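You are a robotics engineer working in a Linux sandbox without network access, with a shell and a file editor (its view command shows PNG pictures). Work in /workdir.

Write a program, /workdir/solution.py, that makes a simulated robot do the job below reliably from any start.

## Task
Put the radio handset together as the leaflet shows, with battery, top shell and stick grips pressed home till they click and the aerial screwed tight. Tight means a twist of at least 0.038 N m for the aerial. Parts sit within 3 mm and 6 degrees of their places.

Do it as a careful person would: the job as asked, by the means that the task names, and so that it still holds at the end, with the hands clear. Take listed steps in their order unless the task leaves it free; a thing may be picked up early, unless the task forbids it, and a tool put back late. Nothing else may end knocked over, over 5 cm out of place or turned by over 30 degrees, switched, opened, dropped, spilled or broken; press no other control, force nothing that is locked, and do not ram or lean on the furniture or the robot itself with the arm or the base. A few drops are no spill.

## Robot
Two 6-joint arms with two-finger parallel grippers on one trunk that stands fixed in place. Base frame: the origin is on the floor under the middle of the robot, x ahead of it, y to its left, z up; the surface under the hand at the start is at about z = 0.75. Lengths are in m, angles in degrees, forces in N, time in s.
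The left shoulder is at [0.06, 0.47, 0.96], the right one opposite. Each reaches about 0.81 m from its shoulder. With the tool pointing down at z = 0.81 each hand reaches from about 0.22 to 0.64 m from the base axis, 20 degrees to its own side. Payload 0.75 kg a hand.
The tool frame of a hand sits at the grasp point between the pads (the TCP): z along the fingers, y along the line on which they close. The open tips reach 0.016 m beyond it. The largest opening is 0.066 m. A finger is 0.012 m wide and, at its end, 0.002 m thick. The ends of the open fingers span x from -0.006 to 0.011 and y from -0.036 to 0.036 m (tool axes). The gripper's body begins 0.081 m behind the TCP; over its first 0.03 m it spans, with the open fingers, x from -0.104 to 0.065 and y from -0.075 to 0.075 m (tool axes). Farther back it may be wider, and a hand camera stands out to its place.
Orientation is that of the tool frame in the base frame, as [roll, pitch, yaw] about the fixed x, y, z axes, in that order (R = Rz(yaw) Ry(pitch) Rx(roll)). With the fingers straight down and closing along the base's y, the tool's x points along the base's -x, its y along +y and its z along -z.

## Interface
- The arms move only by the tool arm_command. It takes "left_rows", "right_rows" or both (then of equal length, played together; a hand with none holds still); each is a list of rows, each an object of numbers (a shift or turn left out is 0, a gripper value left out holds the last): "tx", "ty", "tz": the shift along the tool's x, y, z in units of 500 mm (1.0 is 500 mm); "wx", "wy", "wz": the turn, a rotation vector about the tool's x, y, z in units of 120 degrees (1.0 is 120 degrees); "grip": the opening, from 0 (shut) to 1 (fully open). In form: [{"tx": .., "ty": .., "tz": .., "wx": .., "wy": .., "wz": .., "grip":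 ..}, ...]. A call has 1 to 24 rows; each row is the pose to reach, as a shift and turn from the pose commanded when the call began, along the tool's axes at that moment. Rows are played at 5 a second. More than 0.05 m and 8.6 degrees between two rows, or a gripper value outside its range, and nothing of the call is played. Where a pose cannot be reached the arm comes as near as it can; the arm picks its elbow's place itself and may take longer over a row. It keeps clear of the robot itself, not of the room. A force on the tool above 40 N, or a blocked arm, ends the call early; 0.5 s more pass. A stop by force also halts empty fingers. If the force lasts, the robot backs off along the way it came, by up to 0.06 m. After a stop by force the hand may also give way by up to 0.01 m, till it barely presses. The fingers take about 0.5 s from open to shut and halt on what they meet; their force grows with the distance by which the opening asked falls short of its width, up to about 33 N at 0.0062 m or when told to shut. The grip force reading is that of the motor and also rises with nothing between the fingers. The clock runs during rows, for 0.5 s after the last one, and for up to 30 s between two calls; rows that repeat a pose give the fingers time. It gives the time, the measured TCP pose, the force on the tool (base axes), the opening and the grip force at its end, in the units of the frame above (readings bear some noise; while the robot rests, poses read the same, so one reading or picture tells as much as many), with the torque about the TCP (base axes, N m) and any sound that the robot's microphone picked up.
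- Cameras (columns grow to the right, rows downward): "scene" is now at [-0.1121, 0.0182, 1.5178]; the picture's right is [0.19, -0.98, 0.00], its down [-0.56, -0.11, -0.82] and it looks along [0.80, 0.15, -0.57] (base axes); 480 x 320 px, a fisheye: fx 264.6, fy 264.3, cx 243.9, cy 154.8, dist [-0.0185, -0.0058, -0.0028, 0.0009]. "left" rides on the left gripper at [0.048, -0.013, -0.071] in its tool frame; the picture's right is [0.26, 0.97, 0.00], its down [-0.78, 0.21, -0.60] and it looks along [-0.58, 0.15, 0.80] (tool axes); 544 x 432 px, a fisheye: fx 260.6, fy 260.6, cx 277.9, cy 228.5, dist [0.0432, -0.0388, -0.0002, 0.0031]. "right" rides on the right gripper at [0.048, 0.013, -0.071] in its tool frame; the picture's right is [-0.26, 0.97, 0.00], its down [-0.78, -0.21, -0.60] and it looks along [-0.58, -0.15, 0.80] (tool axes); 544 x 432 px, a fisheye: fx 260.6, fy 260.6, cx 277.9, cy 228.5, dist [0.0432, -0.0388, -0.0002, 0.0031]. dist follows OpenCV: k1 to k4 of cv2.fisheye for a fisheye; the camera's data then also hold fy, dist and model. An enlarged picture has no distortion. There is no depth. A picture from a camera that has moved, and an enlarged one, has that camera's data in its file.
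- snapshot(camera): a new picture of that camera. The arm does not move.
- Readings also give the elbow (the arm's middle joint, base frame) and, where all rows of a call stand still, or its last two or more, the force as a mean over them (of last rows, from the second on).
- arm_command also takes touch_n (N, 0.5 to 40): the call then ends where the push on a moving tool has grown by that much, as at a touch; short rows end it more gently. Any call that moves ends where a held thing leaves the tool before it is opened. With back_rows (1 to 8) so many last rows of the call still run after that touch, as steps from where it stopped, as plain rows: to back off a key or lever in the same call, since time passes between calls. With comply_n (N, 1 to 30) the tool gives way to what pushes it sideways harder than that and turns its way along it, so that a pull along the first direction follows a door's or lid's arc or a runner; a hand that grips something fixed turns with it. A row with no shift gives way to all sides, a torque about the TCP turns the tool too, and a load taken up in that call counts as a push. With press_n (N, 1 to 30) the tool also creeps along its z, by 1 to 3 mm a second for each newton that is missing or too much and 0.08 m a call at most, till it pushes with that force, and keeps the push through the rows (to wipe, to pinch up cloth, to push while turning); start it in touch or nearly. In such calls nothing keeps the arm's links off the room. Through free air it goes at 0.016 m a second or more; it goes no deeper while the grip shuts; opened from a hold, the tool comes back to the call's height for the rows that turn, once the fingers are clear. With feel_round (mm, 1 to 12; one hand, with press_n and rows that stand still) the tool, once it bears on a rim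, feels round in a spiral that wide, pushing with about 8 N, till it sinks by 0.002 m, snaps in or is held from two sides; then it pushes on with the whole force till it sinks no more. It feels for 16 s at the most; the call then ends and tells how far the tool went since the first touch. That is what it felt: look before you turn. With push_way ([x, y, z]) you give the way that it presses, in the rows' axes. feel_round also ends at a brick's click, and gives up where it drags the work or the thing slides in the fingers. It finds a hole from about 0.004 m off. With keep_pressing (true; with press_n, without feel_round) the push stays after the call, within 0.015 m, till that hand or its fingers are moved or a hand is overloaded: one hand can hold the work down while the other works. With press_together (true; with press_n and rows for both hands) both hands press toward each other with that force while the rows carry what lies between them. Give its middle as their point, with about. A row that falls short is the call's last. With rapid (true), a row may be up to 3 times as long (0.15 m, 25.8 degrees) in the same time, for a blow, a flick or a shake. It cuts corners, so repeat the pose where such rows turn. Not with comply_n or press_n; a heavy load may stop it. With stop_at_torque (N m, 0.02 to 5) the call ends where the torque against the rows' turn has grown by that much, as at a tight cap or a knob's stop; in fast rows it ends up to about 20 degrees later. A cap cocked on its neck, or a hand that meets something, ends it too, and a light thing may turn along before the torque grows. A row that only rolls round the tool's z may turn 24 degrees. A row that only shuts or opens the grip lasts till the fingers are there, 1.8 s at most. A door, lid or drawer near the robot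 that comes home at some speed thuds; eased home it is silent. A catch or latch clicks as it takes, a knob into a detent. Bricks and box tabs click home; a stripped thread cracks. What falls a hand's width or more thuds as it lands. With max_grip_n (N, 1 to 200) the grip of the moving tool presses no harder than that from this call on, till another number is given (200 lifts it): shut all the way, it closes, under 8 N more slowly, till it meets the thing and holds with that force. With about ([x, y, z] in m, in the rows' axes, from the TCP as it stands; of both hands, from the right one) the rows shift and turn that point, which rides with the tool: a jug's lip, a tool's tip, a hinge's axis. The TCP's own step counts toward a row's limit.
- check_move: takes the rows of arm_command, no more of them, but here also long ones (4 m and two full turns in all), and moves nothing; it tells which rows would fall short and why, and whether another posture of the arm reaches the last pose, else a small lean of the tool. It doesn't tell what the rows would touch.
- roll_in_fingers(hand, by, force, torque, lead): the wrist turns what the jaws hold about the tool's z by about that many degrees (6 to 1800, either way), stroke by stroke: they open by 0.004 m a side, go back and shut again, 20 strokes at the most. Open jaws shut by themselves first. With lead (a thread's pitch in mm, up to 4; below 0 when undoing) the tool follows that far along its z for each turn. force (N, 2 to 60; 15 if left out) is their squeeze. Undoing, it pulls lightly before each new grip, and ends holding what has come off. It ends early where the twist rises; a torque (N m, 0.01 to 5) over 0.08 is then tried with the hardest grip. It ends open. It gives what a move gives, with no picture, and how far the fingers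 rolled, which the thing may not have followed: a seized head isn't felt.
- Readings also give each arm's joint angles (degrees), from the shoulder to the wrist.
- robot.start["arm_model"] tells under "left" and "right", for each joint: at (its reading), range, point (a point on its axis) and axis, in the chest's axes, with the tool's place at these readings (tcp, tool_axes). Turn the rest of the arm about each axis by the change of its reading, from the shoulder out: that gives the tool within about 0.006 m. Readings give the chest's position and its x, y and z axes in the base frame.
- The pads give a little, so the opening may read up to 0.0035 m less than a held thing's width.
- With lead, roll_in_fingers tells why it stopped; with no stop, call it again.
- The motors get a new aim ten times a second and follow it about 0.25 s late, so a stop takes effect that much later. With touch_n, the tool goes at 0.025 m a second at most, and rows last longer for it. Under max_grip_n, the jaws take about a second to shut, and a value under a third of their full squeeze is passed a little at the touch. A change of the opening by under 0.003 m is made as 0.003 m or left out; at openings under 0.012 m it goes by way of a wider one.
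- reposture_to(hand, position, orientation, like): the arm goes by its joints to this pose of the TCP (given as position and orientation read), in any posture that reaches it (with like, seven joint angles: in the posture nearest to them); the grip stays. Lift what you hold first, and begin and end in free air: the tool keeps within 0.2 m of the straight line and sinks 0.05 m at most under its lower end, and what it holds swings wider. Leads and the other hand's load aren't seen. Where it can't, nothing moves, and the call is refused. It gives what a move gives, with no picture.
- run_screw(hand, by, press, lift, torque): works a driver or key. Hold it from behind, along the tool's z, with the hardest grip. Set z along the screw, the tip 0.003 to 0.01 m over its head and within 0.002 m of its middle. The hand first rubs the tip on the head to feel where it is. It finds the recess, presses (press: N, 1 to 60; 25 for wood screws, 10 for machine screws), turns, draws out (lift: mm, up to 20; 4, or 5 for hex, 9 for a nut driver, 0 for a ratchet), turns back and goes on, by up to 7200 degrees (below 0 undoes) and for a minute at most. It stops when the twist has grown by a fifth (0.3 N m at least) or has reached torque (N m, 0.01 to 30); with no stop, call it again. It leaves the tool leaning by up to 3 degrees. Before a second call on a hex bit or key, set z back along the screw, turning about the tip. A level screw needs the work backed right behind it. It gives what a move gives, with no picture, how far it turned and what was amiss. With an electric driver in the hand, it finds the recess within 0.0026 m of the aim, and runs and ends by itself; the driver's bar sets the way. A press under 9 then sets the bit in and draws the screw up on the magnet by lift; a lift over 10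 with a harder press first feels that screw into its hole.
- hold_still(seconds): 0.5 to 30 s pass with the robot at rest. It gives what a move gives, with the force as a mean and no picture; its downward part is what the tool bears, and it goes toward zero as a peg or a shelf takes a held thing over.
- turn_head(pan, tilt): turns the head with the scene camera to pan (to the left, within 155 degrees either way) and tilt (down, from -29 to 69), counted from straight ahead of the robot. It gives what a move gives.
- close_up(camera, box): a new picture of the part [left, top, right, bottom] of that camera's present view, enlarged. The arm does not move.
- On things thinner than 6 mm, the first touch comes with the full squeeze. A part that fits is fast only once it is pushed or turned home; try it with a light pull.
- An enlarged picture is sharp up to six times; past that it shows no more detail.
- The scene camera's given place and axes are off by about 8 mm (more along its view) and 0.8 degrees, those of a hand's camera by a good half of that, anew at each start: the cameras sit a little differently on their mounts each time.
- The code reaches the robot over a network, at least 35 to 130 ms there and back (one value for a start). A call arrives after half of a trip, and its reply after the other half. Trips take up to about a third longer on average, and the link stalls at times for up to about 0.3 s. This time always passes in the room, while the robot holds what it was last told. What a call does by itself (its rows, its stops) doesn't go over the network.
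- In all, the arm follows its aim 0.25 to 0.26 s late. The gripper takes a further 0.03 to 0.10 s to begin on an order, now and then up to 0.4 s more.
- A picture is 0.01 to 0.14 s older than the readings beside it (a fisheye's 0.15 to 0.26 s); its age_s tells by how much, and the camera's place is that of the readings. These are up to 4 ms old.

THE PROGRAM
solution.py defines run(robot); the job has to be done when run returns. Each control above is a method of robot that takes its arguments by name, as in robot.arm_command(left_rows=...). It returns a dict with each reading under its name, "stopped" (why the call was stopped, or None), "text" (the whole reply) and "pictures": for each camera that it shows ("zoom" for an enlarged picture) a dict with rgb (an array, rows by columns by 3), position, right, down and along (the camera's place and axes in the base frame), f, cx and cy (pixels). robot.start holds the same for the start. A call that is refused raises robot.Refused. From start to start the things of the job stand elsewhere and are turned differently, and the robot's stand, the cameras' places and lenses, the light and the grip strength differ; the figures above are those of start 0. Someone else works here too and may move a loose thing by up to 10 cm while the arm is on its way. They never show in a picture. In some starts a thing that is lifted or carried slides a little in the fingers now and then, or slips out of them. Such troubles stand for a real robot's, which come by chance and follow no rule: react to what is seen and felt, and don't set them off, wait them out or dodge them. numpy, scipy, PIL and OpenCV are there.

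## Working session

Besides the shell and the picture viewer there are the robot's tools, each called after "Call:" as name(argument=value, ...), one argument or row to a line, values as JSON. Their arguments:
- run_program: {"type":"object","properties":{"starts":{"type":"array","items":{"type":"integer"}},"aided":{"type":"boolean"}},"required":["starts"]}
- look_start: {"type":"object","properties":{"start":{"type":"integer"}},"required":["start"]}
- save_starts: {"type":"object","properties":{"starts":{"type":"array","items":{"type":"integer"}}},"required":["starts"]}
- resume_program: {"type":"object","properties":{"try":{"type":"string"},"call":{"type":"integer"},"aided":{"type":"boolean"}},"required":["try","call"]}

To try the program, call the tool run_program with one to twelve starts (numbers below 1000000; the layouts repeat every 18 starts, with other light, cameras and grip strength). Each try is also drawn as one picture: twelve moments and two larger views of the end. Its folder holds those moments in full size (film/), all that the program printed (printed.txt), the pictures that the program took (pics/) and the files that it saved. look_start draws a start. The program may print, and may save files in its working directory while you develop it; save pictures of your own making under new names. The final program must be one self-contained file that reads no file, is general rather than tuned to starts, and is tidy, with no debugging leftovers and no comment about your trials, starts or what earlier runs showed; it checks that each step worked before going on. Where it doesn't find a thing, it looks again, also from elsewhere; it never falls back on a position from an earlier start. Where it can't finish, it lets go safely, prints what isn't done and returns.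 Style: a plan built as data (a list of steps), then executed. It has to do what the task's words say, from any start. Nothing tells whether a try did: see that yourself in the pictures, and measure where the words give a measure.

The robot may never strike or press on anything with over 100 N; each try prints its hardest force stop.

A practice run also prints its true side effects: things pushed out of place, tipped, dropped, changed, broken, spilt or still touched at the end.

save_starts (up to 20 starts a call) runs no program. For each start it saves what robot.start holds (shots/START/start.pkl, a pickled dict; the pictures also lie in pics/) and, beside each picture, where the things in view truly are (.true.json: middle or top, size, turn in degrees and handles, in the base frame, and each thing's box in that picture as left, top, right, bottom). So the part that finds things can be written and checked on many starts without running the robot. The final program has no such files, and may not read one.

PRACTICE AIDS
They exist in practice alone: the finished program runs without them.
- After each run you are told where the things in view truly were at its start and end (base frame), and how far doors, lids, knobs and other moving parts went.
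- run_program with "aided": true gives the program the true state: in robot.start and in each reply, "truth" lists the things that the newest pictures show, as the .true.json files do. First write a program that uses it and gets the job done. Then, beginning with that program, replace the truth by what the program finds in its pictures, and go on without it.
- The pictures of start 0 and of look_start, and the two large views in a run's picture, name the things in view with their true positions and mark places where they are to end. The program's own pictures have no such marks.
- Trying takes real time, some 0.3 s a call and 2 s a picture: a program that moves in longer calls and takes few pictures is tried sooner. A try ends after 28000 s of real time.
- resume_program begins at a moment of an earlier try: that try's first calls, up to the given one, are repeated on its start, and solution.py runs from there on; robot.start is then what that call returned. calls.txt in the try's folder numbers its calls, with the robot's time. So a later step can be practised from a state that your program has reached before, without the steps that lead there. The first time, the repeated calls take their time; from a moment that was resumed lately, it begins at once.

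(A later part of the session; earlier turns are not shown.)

```bash
cd /workdir/dev; cat plan.py world.py dbg.py
```

```text
from arm import *


# ---------------------------------------------------------------- what goes where

UP = np.array([0.0, 0.0, 1.0])


@dataclass(eq=False)
class Part:
    """A loose part and how to handle it. Lengths are in mm, in the part's own axes; the fingers close along its x."""
    name: str
    shape: Shape
    tint: tuple             # its red, green and blue as shares of those of the board's wood
    blanks: list            # boxes within which it has another colour
    width: float            # between the fingers
    pinches: list           # where the fingers hold it, with the side (1 or -1 along y) on which the camera is
    leans: range            # how far the hand may lean about the closing axis, in degrees
    rests: list             # roll and pitch in which it can lie, the upright first
    is_round: bool = False
    leeway: int = 0         # from how many steps of lean it tips into its rest by itself
    pose: np.ndarray = field(default=None, repr=False)

    def __post_init__(self):
        self.corners = np.concatenate(self.shape.corners)
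        self.middle = (self.corners.min(0) + self.corners.max(0)) / 2
        self.cloud = np.r_[self.corners, self.shape.edges(np.ones(3))[0][::3]]
        body = self.corners[self.corners[:, 2] < 0.025]
        self.centre, self.area = (body.min(0) + body.max(0)) / 2, np.prod(np.sort(np.ptp(body, axis=0))[1:])
        self.overhangs = np.ptp(body, axis=0).max() > 0.06
        self.attitudes = [rpy(*rest, yaw) for rest in self.rests for yaw in range(0, 360, 360 if self.is_round and rest[0] % 180 == 0 else 15)]
        self.spins = np.array([pose(R=rpy(yaw=a)) for a in range(0, 360, 15 if self.is_round else 360)])
        self.holds = np.array([pose(np.array(point) * MM, rpy(lean) @ rpy(yaw=-90 * side) @ DOWN) @ pose(-PAD)
                               for point, side in self.pinches for lean in self.leans])
        self.hold_costs = np.repeat([0.15 * (k // 2) for k in range(len(self.pinches))], len(self.leans))

    def resting(self, R, spot):
        """The pose in which the part lies, turned by R, with its middle over the spot."""
        return pose(spot - np.r_[(R @ self.middle)[:2], (self.corners @ R[2]).min()], R)

    def squared(self, T):
        """For a round part, the same pose with its x axis level."""
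        if not self.is_round:
            return T
        axis = T[:3, 2]
        x = unit(np.cross(UP, axis) if abs(axis[2]) < 0.98 else np.cross((0, 1, 0), axis))
        return pose(T[:3, 3], np.c_[x, np.cross(axis, x), axis])

    def coloured(self, T, shot, pixels):
        """At which of the pixels the part at pose T would show its colour."""
        eye = carry(inv(T), shot.T[:3, 3])
        rays = shot.ray(pixels) @ T[:3, :3] * 2
        shares = self.shape.first_hits(eye, eye + rays)
        points = (eye + np.minimum(shares, 1)[:, None] * rays) / MM
        return np.all([shares < 1] + [((points < low) | (points > high)).any(1) for low, high in self.blanks], axis=0)


def both_sides(*points):
    return [(point, side) for point in points for side in (1, -1)]


def stick_grip(name):
    shape = round_shape([(4.65, 0), (4.65, 8.9), (7.5, 8.9), (7.5, 16.45), (6, 18)])
    return Part(name, shape, (1.2, 1.28, 0.55), [], 15, [((0, 0, 13), 1)], range(-180, 180, 5), [(0, 0), (90, 0), (180, 0)], True, 2)


def loose_parts():
    button = round_shape([(7.5, 0.2), (7.5, 1.7), (5.75, 1.8), (5.75, 6.8), (5.75, 16.8), (4.5, 18)])
    button.ring(2.7, 0.2)
    aerial = round_shape([(5.9, 0), (5.9, 21.6), (2.9, 25.9), (2, 25.9), (2, 111), (3.3, 111), (3.3, 115.5), (0.9, 117)], (0, 3, 5, 6))
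    holes = [((-r, y - r, 13), (r, y + r, 15)) for y, r in ((2, 8.8), (-21, 5.6), (-44, 8.8))]
    parts = [
        Part("battery", battery_shape(), (0.3, 1.0, 0.92), [((-15, 11.85, -1), (15, 25, 18))], 26,
             both_sides((0, -1, 9), (0, -7, 9), (0, 5, 9)), range(-180, 180, 5), [(0, 0), (180, 0), (0, 90), (0, -90), (90, 0)]),
        Part("circuit board", circuit_board_shape(), (0.24, 0.71, 0.62), [((-20, -40, 1.7), (20, 40, 30))], 19,
             [((-1.9, 23.5, 8), -1), ((-1.9, -23.5, 8), 1)], range(-35, 36, 5), [(0, 0)]),
        Part("lamp button", button, (1.3, 0.85, 0.44), [], 11.5, [((0, 0, 11), 1)], range(-180, 180, 5), [(0, 0), (96.5, 0), (180, 0)], True, 3),
        Part("top shell", top_shell_shape(), (1.0, 0.36, 0.44), holes + [((-15, 17.2, 13), (15, 73.2, 15))], 54,
             both_sides(*[(0, y, 7.5) for y in (-5, -20, 10, -35, 25, 40)]), range(-35, 36, 5), [(0, 0)]),
        stick_grip("first stick grip"),
        stick_grip("second stick grip"),
        Part("aerial", aerial, (0.23, 0.25, 0.3), [((-9, -9, 25), (9, 9, 120))], 4,
             [((0, 2.9, 34), 1)], range(-110, 111, 5), [(0, 0), (91.3, 0)], True),
    ]
    return {part.name: part for part in parts}


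# ---------------------------------------------------------------- room to move

BODY = body_points()


class Relief:
    """The height of everything on the table, grown sideways by several margins."""
    CELL, CORNER, MARGINS = 0.002, np.array([0.0, -0.8]), (0, 2, 7, 13)

    def __init__(self, things, fixture):
        self.heights = np.full((450, 800), TABLE, np.float32)
        self.heights[:60, 220:580] = 1.15
        for shape, T in things:
            for corners, planes in zip(shape.corners, shape.solids):
                self.stamp(carry(T, corners), planes @ inv(T))
        self.grown = [cv2.dilate(self.heights, cv2.getStructuringElement(cv2.MORPH_ELLIPSE, (2 * m + 1,) * 2)) for m in self.MARGINS]
        self.far_edge = fixture[0, 3] + BOARD[:, 0].max() * MM

    def stamp(self, corners, planes):
        mask = np.zeros(self.heights.shape, np.uint8)
        cells = ((corners[:, :2] - self.CORNER) / self.CELL).astype(np.int32)
        cv2.fillConvexPoly(mask, cv2.convexHull(np.ascontiguousarray(cells[:, ::-1])), 1)
        i, j = np.nonzero(mask)
        roof = planes[planes[:, 2] > 0.2]
        top = -(((np.c_[i, j] + 0.5) * self.CELL + self.CORNER) @ roof[:, :2].T + roof[:, 3]) / roof[:, 2]
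        self.heights[i, j] = np.maximum(self.heights[i, j], top.min(1, initial=corners[:, 2].max()))

    def within_bounds(self, spot):
        return 0.1 < spot[0] < self.far_edge + 0.13 and abs(spot[1]) < 0.6

    def room(self, poses, points, margin):
        """How high the lowest of the points lies over what is under it, for each pose."""
        x, y, z = np.moveaxis(poses[..., :3, :3] @ points.T + poses[..., :3, 3:], -2, 0)
        i, j = (np.clip(((v - c) / self.CELL).astype(int), 0, n - 1) for v, c, n in zip((x, y), self.CORNER, self.heights.shape))
        return (z - self.grown[margin][i, j]).min(-1)

    def intrusion(self, poses):
        """How far the hand's body dips among whatever stands behind the board."""
        x, _, z = np.moveaxis(poses[..., :3, :3] @ BODY.T + poses[..., :3, 3:], -2, 0)
        return np.maximum(np.minimum(x - self.far_edge - 0.03, TABLE + 0.1 - z).max(-1), 0)


def within_reach(arm, T):
    """The pose, drawn in level toward the shoulder if the arm cannot stretch so far."""
    wrist, most = arm.linkage.wrist(inv(step(arm.errors[0])) @ T), 0.98 * (arm.linkage.upper + arm.linkage.fore)
    excess = np.linalg.norm(wrist[:2]) - math.sqrt(most ** 2 - wrist[2] ** 2)
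    return shifted(T, -max(excess, 0) * unit(wrist * (1, 1, 0)))


def route(arm, goal, relief, points, lowest):
    """Joint angles for a way up, across and down to the goal, as low as leaves the points of the tool frame room."""
    start, ways = arm.tool, []
    for height in np.arange(max(min(start[2, 3], goal[2, 3]), lowest), 1.07, 0.02):
        for back in (0, 0.05, 0.1):
            up, over = (within_reach(arm, shifted(T, (-back, 0, max(height - T[2, 3], 0)))) for T in (start, goal))
            rise = arm.line(up)
            cross = arm.line(over, start=rise[-1])
            path = rise + cross + arm.line(goal, start=cross[-1])
            wide, tight = (np.array([arm.tool_at(q) for q in part]) for part in (rise[-1:] + cross, path))
            ways.append((min(relief.room(wide, points, 3).min() - 0.015, relief.room(tight, points, 1).min()), path))
            if ways[-1][0] > 0:
                return path
    return max(ways, key=lambda way: way[0])[1]


def beyond(value, limit, scale):
    return (np.maximum(value - limit, 0) / scale) ** 2


def strain(arm, tools):
    """How awkward the poses are for the arm's joints; infinite where they are out of reach."""
    q = np.degrees(arm.joints_for(tools))
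    elbow, roll, pitch, spin = q[..., 2] - math.degrees(arm.linkage.bend), np.abs(q[..., 3]), q[..., 4], np.abs(q[..., 5])
    cost = beyond(-elbow, -45, 15) + beyond(elbow, 125, 10) + beyond(pitch, 105, 10) + beyond(-pitch, -40, 12) + beyond(spin, 140, 25)
    return np.where((elbow > 16) & (elbow < 150) & (pitch > 15) & (pitch < 120) & (roll < 110) & (spin < 168), cost, np.inf)


def approach_height(part, T):
    """How far over its grasp the hand is when it looks at the part."""
    return max(0.04, carry(T, part.corners)[:, 2].max() - carry(T, np.array(part.pinches[0][0]) * MM)[2] + 0.02)


def grasps(arm, part, holds, T, relief, lift, opening, guided=False):
    """For each of the holds of the part at pose T, what its best tool pose costs, and that pose."""
    tools = (part.squared(T) @ part.spins)[:, None] @ holds
    lean = np.degrees(np.arccos(np.clip(-tools[..., 2, 2], -1, 1)))
    cost = np.where((lean < 66) & (np.abs(tools[..., 2, 1]) < 0.45), (lean / 30) ** 2 + 10 * (np.abs(tools[..., 2, 1]) - np.abs(tools[..., 2, 1]).min()), np.inf)
    able = np.isfinite(cost)
    cost[able] += strain(arm, tools[able]) + 0.3 * strain(arm, pose(lift * UP) @ tools[able])
    able = np.isfinite(cost)
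    if able.any():
        fingers = finger_points(opening)
        tight, near = (relief.room(tools[able], fingers, margin) for margin in (0, 1))
        body, wide = (relief.room(tools[able], BODY, margin) for margin in (2, 3))
        crowding = (not guided) * np.minimum(beyond(-near, -0.002, 0.002), 1.5) + np.minimum(beyond(-wide, -0.012, 0.008), 1.5)
        cost[able] += np.where((tight > 0) & (body > 0.003), crowding + relief.intrusion(tools[able]) / 0.01, np.inf)
    cost += 0.03 * np.abs(arm.joints_for(tools)[..., 5])
    best = cost.argmin(0), np.arange(len(holds))
    return cost[best], tools[best]


def pick_opening(part):
    return min(part.width * MM + 0.016, OPENING)


def release_opening(part):
    return min(part.width * MM + 0.008, OPENING)


def rest_poses(part, fixture, relief):
    """Poses in which the part could be set down on free spots of the board. An upright part stays upright."""
    spots = [carry(fixture, (x, y, 0)) for x in (-0.12, -0.09, -0.065, 0.07, 0.1) for y in np.arange(-0.2, 0.21, 0.05)]
    poses = []
    for rest in part.rests[:1] if part.pose[2, 2] > 0.9 else part.rests:
        for yaw in range(0, 360, 360 if part.is_round and rest[0] % 180 == 0 else 30):
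            poses += [part.resting(rpy(*rest, yaw), spot) for spot in spots]
    poses = np.array(poses)
    local = (inv(fixture) @ poses)[:, :2] @ np.c_[part.corners, np.ones(len(part.corners))].T / MM
    on_board = ((local > BOARD.min(0)[:, None] + 4) & (local < BOARD.max(0)[:, None] - 4)).all((1, 2))
    return poses[on_board & (relief.room(poses, part.cloud, 2) > -0.001)]


@dataclass
class Move:
    """One carry: the arm takes the part with the tool at pick, and leaves the part at goal with the tool at place."""
    arm: Arm
    pick: np.ndarray
    place: np.ndarray
    goal: np.ndarray
    last: bool
    cost: float


RELAY_COST = 4.0


def next_move(arms, part, seat, entry, fixture, relief):
    """The first carry of the cheapest way to the seat, which may lead over one or two rests on the board."""
    def table(T, lift, opening, guided=False):
        found = [grasps(arm, part, part.holds, T, relief, lift, opening, guided) for arm in arms]
        return np.concatenate([cost + part.hold_costs / 2 for cost, _ in found]), np.concatenate([tools for _, tools in found])

    def move(way, goal, places, last):
        k = int(way.argmin())
        return Move(arms[k // len(part.holds)], picks[k], places[k], goal, last, way[k]) if np.isfinite(way[k]) else None

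    start, picks = table(part.pose, approach_height(part, part.pose), pick_opening(part))
    end, places = table(seat, entry + 0.025, release_opening(part), True)
    direct = start + 1.5 * end
    rests = rest_poses(part, fixture, relief) if direct.min() > RELAY_COST and np.isfinite(start).any() else []
    if not len(rests):
        return move(direct, seat, places, True)
    tables = [table(T, approach_height(part, T), pick_opening(part)) for T in rests]
    take = np.array([cost for cost, _ in tables]) + 0.5 * (rests[:, 2:3, 2] < 0.9)
    tilts, index = np.arange(-part.leeway, part.leeway + 1), np.arange(len(start)).reshape(-1, len(part.leans))
    others = np.array([np.roll(index, tilt, 1).ravel() for tilt in tilts])
    tilted = take[:, others] + 0.05 * tilts[:, None] ** 2
    put = tilted.min(1)
    to_go = (take + 1.5 * end).min(1) + RELAY_COST
    to_go = np.minimum(to_go, (take + (put + to_go[:, None]).min(0)).min(1) + RELAY_COST)
    ways = start + put + to_go[:, None]
    k = ways.min(1).argmin()
    if direct.min() <= ways[k].min():
        return move(direct, seat, places, True)
    return move(ways[k], rests[k], tables[k][1][others[tilted[k].argmin(0), index.ravel()]], False)
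from plan import *


# ---------------------------------------------------------------- finding things

WOODS = [(1, 1, 1), (0.7, 0.63, 0.39), (0.85, 0.65, 0.48)]


def block(xs, ys, zs):
    return np.array([(x, y, z) for x in xs for y in ys for z in zs])


def wood_colour(shots, fixture):
    """The colour that the board has in these pictures of one camera."""
    spots = carry(fixture, block(np.linspace(-0.13, 0.11, 25), np.linspace(-0.25, 0.25, 50), (0,)))
    colours = np.concatenate([shot.sample(shot.project(spots)[None])[0][shot.inside(shot.project(spots))] for shot in shots])
    return np.median(colours[colours[:, 1] >= np.median(colours[:, 1]) * 0.75], axis=0)


def tinted(shot, tint, glare=1.15):
    """Where the picture has this tint, lit or in shade. What is more than glare times as bright as a wood is not that wood."""
    shares = shot.smooth / shot.wood
    hue, brightness = unit(shares), np.linalg.norm(shares, axis=-1)
    rivals = np.max([hue @ unit(wood) * (brightness < glare * np.linalg.norm(wood)) for wood in WOODS], axis=0)
    least, brightness = 0.97 if max(tint) < 0.5 else np.maximum(rivals, 0.98), brightness / np.linalg.norm(tint)
    return (hue @ unit(tint) > least) & (brightness > 0.27) & (brightness < 1.5)


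def landed(part, T, eye, ground):
    """The pose at which the part meets the ground when it is slid along the line of sight."""
    sight = unit(carry(T, part.middle) - eye)
    trials = pose(R=T[:3, :3]) + np.zeros((200, 1, 1))
    trials[:, :3, 3] = T[:3, 3] + np.linspace(-0.06, 0.04, 200)[:, None] * sight
    in_view = np.cumprod(ground.room(trials, part.centre[None], 0) > 0)
    return trials[np.argmax(np.arange(200) * in_view * (ground.room(trials, part.cloud, 0) > 0))]


def levelled(part, T):
    """The pose without a small tilt, which a part that lies flat cannot have."""
    up = T[2, :3]
    rest = max((rpy(*rest)[2] for rest in part.rests), key=lambda axis: axis @ up)
    lying = rest if abs(rest[2]) > 0.5 or not part.is_round else np.r_[unit(up[:2]) * np.linalg.norm(rest[:2]), rest[2]]
    if lying @ up < math.cos(math.radians(3.5 if part.overhangs else 10)):
        return T
    return T @ pose(part.centre, turn(np.cross(lying, up))) @ pose(-part.centre)


def grid_over(part, T, shot):
    """Pixels that cover the part at pose T, and the area that each stands for."""
    corners = shot.project(carry(T, part.corners))
    low, high = np.maximum(corners.min(0), 0), np.minimum(corners.max(0), shot.size - 1)
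    pitch = max(1, int(math.sqrt(np.prod(np.maximum(high - low, 0)) / 1500) + 0.5))
    pixels = np.stack(np.meshgrid(*[np.arange(int(a), b, pitch, dtype=int) for a, b in zip(low, high)]), -1).reshape(-1, 2)
    return pixels[part.coloured(T, shot, pixels)], pitch ** 2


def shows(part, T, shot):
    """The share of the part at pose T that has its colour in the picture."""
    pixels, _ = grid_over(part, T, shot)
    return tinted(shot, part.tint)[pixels[:, 1], pixels[:, 0]].mean() if len(pixels) > 10 else 0.0


def overlap(part, T, shot, patch):
    """How well the part at pose T matches a patch of its colour, from 0 to 1."""
    pixels, area = grid_over(part, T, shot)
    common = patch[pixels[:, 1], pixels[:, 0]].sum() * area
    return common / max(len(pixels) * area + patch.sum() - common, 1)


def patches(part, shot, ground):
    """The patches of the part's colour that could be the part."""
    scale = shot.f / (shot.T[2, 3] - TABLE) * abs(shot.T[2, 2])
    taken = np.zeros(shot.rgb.shape[:2], bool)
    for glare in (1.15, np.inf):
        mask = tinted(shot, part.tint, glare) & ~taken
        joined = cv2.morphologyEx(mask.astype(np.uint8), cv2.MORPH_CLOSE, np.ones((2 * int(0.002 * scale) + 1,) * 2))
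        count, labels, stats, centres = cv2.connectedComponentsWithStats(joined)
        for k in range(1, count):
            spot = shot.on_level(centres[k], TABLE + 0.022)
            area = stats[k, cv2.CC_STAT_AREA] * (np.linalg.norm(spot - shot.T[:3, 3]) / shot.f) ** 2
            if 0.25 < area / part.area < 2 and ground.within_bounds(spot):
                taken |= labels == k
                yield mask & (labels == k)


def identify(part, shot, patch, ground):
    """The score and pose of the part's best fit to a patch. In doubt, the part stands upright."""
    eye, centre = shot.T[:3, 3], np.argwhere(patch).mean(0)[::-1]
    spot, guesses = shot.on_level(centre, TABLE + 0.022), []
    for R in part.attitudes:
        T = landed(part, pose(spot - R @ part.centre, R), eye, ground)
        pixels, _ = grid_over(part, T, shot)
        if len(pixels):
            T = shifted(T, spot - shot.on_level(pixels.mean(0), TABLE + 0.022))
            guesses.append((overlap(part, T, shot, patch), T))
    fits = [(0.0, None)]
    for _, guess in sorted(guesses, key=lambda g: -g[0])[:6]:
        for scales in ((4, 2, 1), (2, 1)):
            T, share, _ = refine(part.shape, guess, [shot], stiffness=belief(3, 6 if part.overhangs else 2, 10), scales=scales)
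            fits.append((share * overlap(part, T, shot, patch) * (1.0 if T[2, 2] > 0.9 else 0.87), T))
    score, T = max(fits, key=lambda f: f[0])
    return score, T if T is None else landed(part, T, eye, ground)


class Bench:
    """What is where on the table. The lower shell, as the head camera finds it, fixes the frame for both arms."""

    def __init__(self, rig):
        self.rig, self.parts, self.seated = rig, loose_parts(), {}
        self.board, self.pegs, self.blocks, self.shell, self.leaflet = board_shape(), pegs_shape(), blocks_shape(), lower_shell_shape(), []
        self.head = self.fixture = self.wood = None
        self.correction = np.eye(4)

    def handset(self, without=None, blocks=True):
        """The shape of the handset as far as it is put together."""
        shape = Shape().add(self.shell, np.eye(4))
        for part, place in self.seated.items():
            if part is not without:
                shape.add(part.shape, place)
        return shape.add(self.blocks, np.eye(4)) if blocks else shape

    def look(self, points, margin=0):
        picture = self.rig.enlarge("scene", self.head, points, margin)
        return Shot(picture, self.correction @ camera_pose(picture), self.wood)

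    def halves(self, fixture):
        return [self.look(carry(fixture, block((-0.2, 0.2), ys, (0,)))) for ys in ((-0.08, 0.36), (-0.42, 0.06))]

    def outskirts(self):
        return [self.look(block(xs, (y, y + 0.35), (TABLE,))) for xs in ((0.2, 0.5), (0.45, 0.75)) for y in (-0.62, -0.32, -0.02, 0.28)]

    def find_fixture(self, pan, tilt):
        """Find the board and the leaflet with the head turned this way."""
        self.rig.call("turn_head", pan=pan, tilt=tilt)
        self.head, self.correction = camera_pose(self.rig.call("snapshot", camera="scene")["pictures"]["scene"]), np.eye(4)
        wide, height = self.look(block((0.2, 0.75), (-0.5, 0.7), (TABLE, 1.0))), TABLE + BOARD_HEIGHT * MM
        T = sweep(self.board, wide, np.arange(0.27, 0.6, 0.006), np.arange(-0.25, 0.25, 0.006), height, range(-30, 31, 3))
        T = locate(self.board, T, [wide], stiffness=belief(12, 1, 3))[0]
        both = self.handset().add(self.board, np.eye(4))
        T, share, _ = locate(both, T, self.halves(T), reach=0.07, ranges=(0.97, 1, 1.03), stiffness=belief(20, 1, 3), keep=4)
        if share < 0.5:
            return False
        eye = wide.T[:3, 3]
        upright = pose(eye, turn(np.cross(T[:3, 2], UP))) @ pose(-eye)
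        self.correction = pose((height - (upright @ T)[2, 3]) * UP) @ upright
        self.fixture, wide.T = self.correction @ T, self.correction @ wide.T
        self.wood, shape = wood_colour([wide], self.fixture), leaflet_shape()
        xs, ys = self.fixture[0, 3] + np.arange(0.18, 0.36, 0.006), self.fixture[1, 3] + np.arange(0.2, 0.55, 0.006)
        self.leaflet = [(shape, sweep(shape, wide, xs, ys, TABLE, range(-16, 17, 2)))]
        return True

    def ground(self):
        return Relief([(self.board, self.fixture), (self.handset(), self.fixture)], self.fixture)

    def loose(self):
        return [part for part in self.parts.values() if part not in self.seated]

    def relief(self, without=None):
        things = [(shape, self.fixture) for shape in (self.board, self.pegs, self.handset(without))] + self.leaflet
        return Relief(things + [(p.shape, p.pose) for p in self.loose() if p is not without and p.pose is not None], self.fixture)

    def sightings(self, part, shots, ground):
        """Scores and poses of what may be the part, best first, leaving out what is known to be another part."""
        others = np.array([carry(p.pose, p.centre) for p in self.parts.values() if p is not part and p.pose is not None
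                           and (p not in self.seated or unit(p.tint) @ unit(part.tint) > 0.97)]).reshape(-1, 3)
        found = []
        for shot in shots:
            eye = shot.T[:3, 3]
            for score, T in (identify(part, shot, patch, ground) for patch in patches(part, shot, ground)):
                if score > 0.15 and (np.linalg.norm(np.cross(others - eye, unit(carry(T, part.centre) - eye)), axis=1) > 0.009).all():
                    found.append((score, T))
        return sorted(found, key=lambda f: -f[0])

    def find(self, part, shots, look):
        """Find the part in the pictures and confirm it in a closer one."""
        ground, part.pose = self.ground(), None
        for _, rough in self.sightings(part, shots, ground)[:3]:
            for score, T in self.sightings(part, [look(carry(rough, part.corners), 5)], ground):
                if score > 0.4 and np.linalg.norm(carry(T, part.centre) - carry(rough, part.centre)) < 0.04:
                    part.pose = part.squared(levelled(part, T))
                    return True
        return False

    def survey(self):
        """Find every loose part that is not where it was last seen."""
        shots = self.halves(self.fixture)
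        for part in self.loose():
            if part.pose is not None and max(shows(part, part.pose, shot) for shot in shots) < 0.4:
                part.pose = None
        for part in self.loose():
            if part.pose is None:
                self.find(part, shots, self.look)

    def seat(self, part, place):
        part.pose, self.seated[part] = self.fixture @ place, place
import pickle,time,sys,traceback
np.set_printoptions(precision=1,suppress=True,linewidth=200)
FITS=[]; OUT=open('log.txt','w'); RIG=[None]
def say(*a): print('%6.1f'%(RIG[0].readings['time'] if RIG[0] else 0),*a,file=OUT,flush=True)
def g6(A,B): return gap(A,B)*([1e3]*3+[57.3]*3)
def pack(s): return {k:(list(v) if isinstance(v,list) else v) for k,v in vars(s).items()}
_locate=locate
def locate(shape,T,shots,screens=(),*a,**k):
    r=_locate(shape,T,shots,screens,*a,**k); who=sys._getframe(1).f_code.co_name
    s=shots[0]; FITS.append(dict(who=who,shape=pack(shape),guess=T,fit=r[0],share=r[1],screens=[(pack(a),b,c) for a,b,c in screens],rgb=cv2.imencode('.png',s.rgb)[1],f=s.f,cx=s.centre[0],cy=s.centre[1],T=s.T.copy(),time=RIG[0].readings['time']))
    if who not in('regard','find_handset','<listcomp>'): say('  fit',len(FITS)-1,who,'%.2f'%r[1],g6(T,r[0]))
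    return r
_call=Rig.call
def call(self,name,**k):
    RIG[0]=self; r=_call(self,name,**k)
    extra=[l for l in r['text'].split('\n') if any(w in l.lower() for w in('sound','click','thud','crack','stop','short','heard','roll')) and 'stops so far' not in l]
    if extra: say('  TEXT',name,' / '.join(extra)[:500])
    return r
Rig.call=call
def wrap(cls,name,f):
    old=getattr(cls,name)
    def new(self,*a,**k):
        r=old(self,*a,**k); f(self,r,*a,**k); return r
    setattr(cls,name,new)
def before(cls,name,f):
    old=getattr(cls,name)
    def new(self,*a,**k):
        f(self,*a,**k); return old(self,*a,**k)
    setattr(cls,name,new)
def truth(*names):
    if 'truth' not in RIG[0].readings: return
    T=RIG[0].call('snapshot',camera='scene')['truth']; T=T['things'] if isinstance(T,dict) else T
    say('  TRUTH',[(o['name'][:6],o['centre'],o.get('yaw'),o.get('tilt')) for o in T if any(n[-6:] in o['name'] for n in names)])
A3=lambda r:'%.1f %.1f %.1f'%(r[0]*1e3,r[1]*1e3,r[2])
wrap(Arm,'nudge',lambda s,r,T,p,*a:say('    n' if not a else '    d',s.miss(T,p)*1e3))
wrap(Arm,'push',lambda s,r,q,p,f:say('    push',f[-1],r,(carry(s.tool,p)-carry(s.tool_at(q),p))*1e3,'F',np.array(s.reading('wrist_force'))))
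wrap(Arm,'grip',lambda s,r,o,**k:o or say('  grip %.1f -> %.1f  %.1f N'%(o*1e3,r*1e3,s.reading('grip_force'))))
wrap(Hand,'watch',lambda s,r,st,*a:say('  watch',len(FITS)-2,'%.2f %.2f'%(FITS[-2]['share'],FITS[-1]['share']),FITS[-1]['who'][:4],g6(s.handset@st.place,s.arm.tool@s.held),'in hand',s.held[:3,3]*1e3))
wrap(Hand,'check',lambda s,r,*a:say('  CHECK',A3(r),'handset %.2f'%FITS[-2]['share']))
wrap(Bench,'find',lambda s,r,p,*a:say(' find',p.name,r and ((inv(s.fixture)@p.pose)[:3,3]*1e3,Rotation.from_matrix(p.pose[:3,:3]).as_euler('xyz',degrees=True))))
lean=lambda T:'%.0f'%np.degrees(np.arccos(np.clip(-T[2,2],-1,1)))
before(Hand,'pick',lambda s,p,m:say(' MOVE',s.arm.side,m.last,'%.1f'%m.cost,'lean',lean(m.pick),lean(m.place)))
for n in('set_down','put_aside','drop_low','press_home','scan','inspect','straddle','calibrate'): before(Hand,n,lambda s,*a,n=n:say(' >>',n,s.arm.side))
wrap(Hand,'straddle',lambda s,r,*a:(say('  lean',lean(s.arm.tool),np.degrees(s.arm.q)),truth('aerial'))); wrap(Hand,'stroke',lambda s,r,*a:truth('aerial','lower shell'))
wrap(Hand,'find_bead',lambda s,r,*a:say('  bead',(inv(s.handset)@np.r_[r,1])[:3]*1e3,'off',(r-carry(s.arm.tool,ON_AXIS))*1e3))
before(Job,'carry_out',lambda s,st:say('=====',st.action,st.part,'cpu %.0f'%time.process_time()))
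wrap(Arm,'spin',lambda s,r,an,*a:a and (say('    spun to %.0f w %.1f'%(np.degrees(s.q[5]),s.reading('width')*1e3),np.array(s.reading('wrist_force'))),truth('aerial','lower shell')))
wrap(Bench,'seat',lambda s,r,p,*a:truth(p.name,'lower shell'))
_init=Failure.__init__
def _f(self,*a): _init(self,*a); say('  FAILURE',*a,'@',sys._getframe(1).f_code.co_name,sys._getframe(2).f_code.co_name,sys._getframe(3).f_code.co_name)
Failure.__init__=_f
_follow=Arm.follow
def follow(s,path,free=True):
    q=s.q; r=_follow(s,path,free)
    say('      J',s.side[0],'plan',(path[-1]-q)*1e3,'err',(s.q-path[-1])*1e3,'b',s.bias*1e3,'f',s.friction*1e3,int(free)); return r
Arm.follow=follow
wrap(Arm,'lower',lambda s,r,p,dd,*a:say('    lower %.1f short %.1f'%(dd*1e3,r*1e3)))
_run=run
def run(robot):
    try: _run(robot)
    except Exception: say(traceback.format_exc()[-1200:]); print('CRASH')
    finally: pickle.dump(dict(fits=FITS),open('log.pkl','wb'))
```

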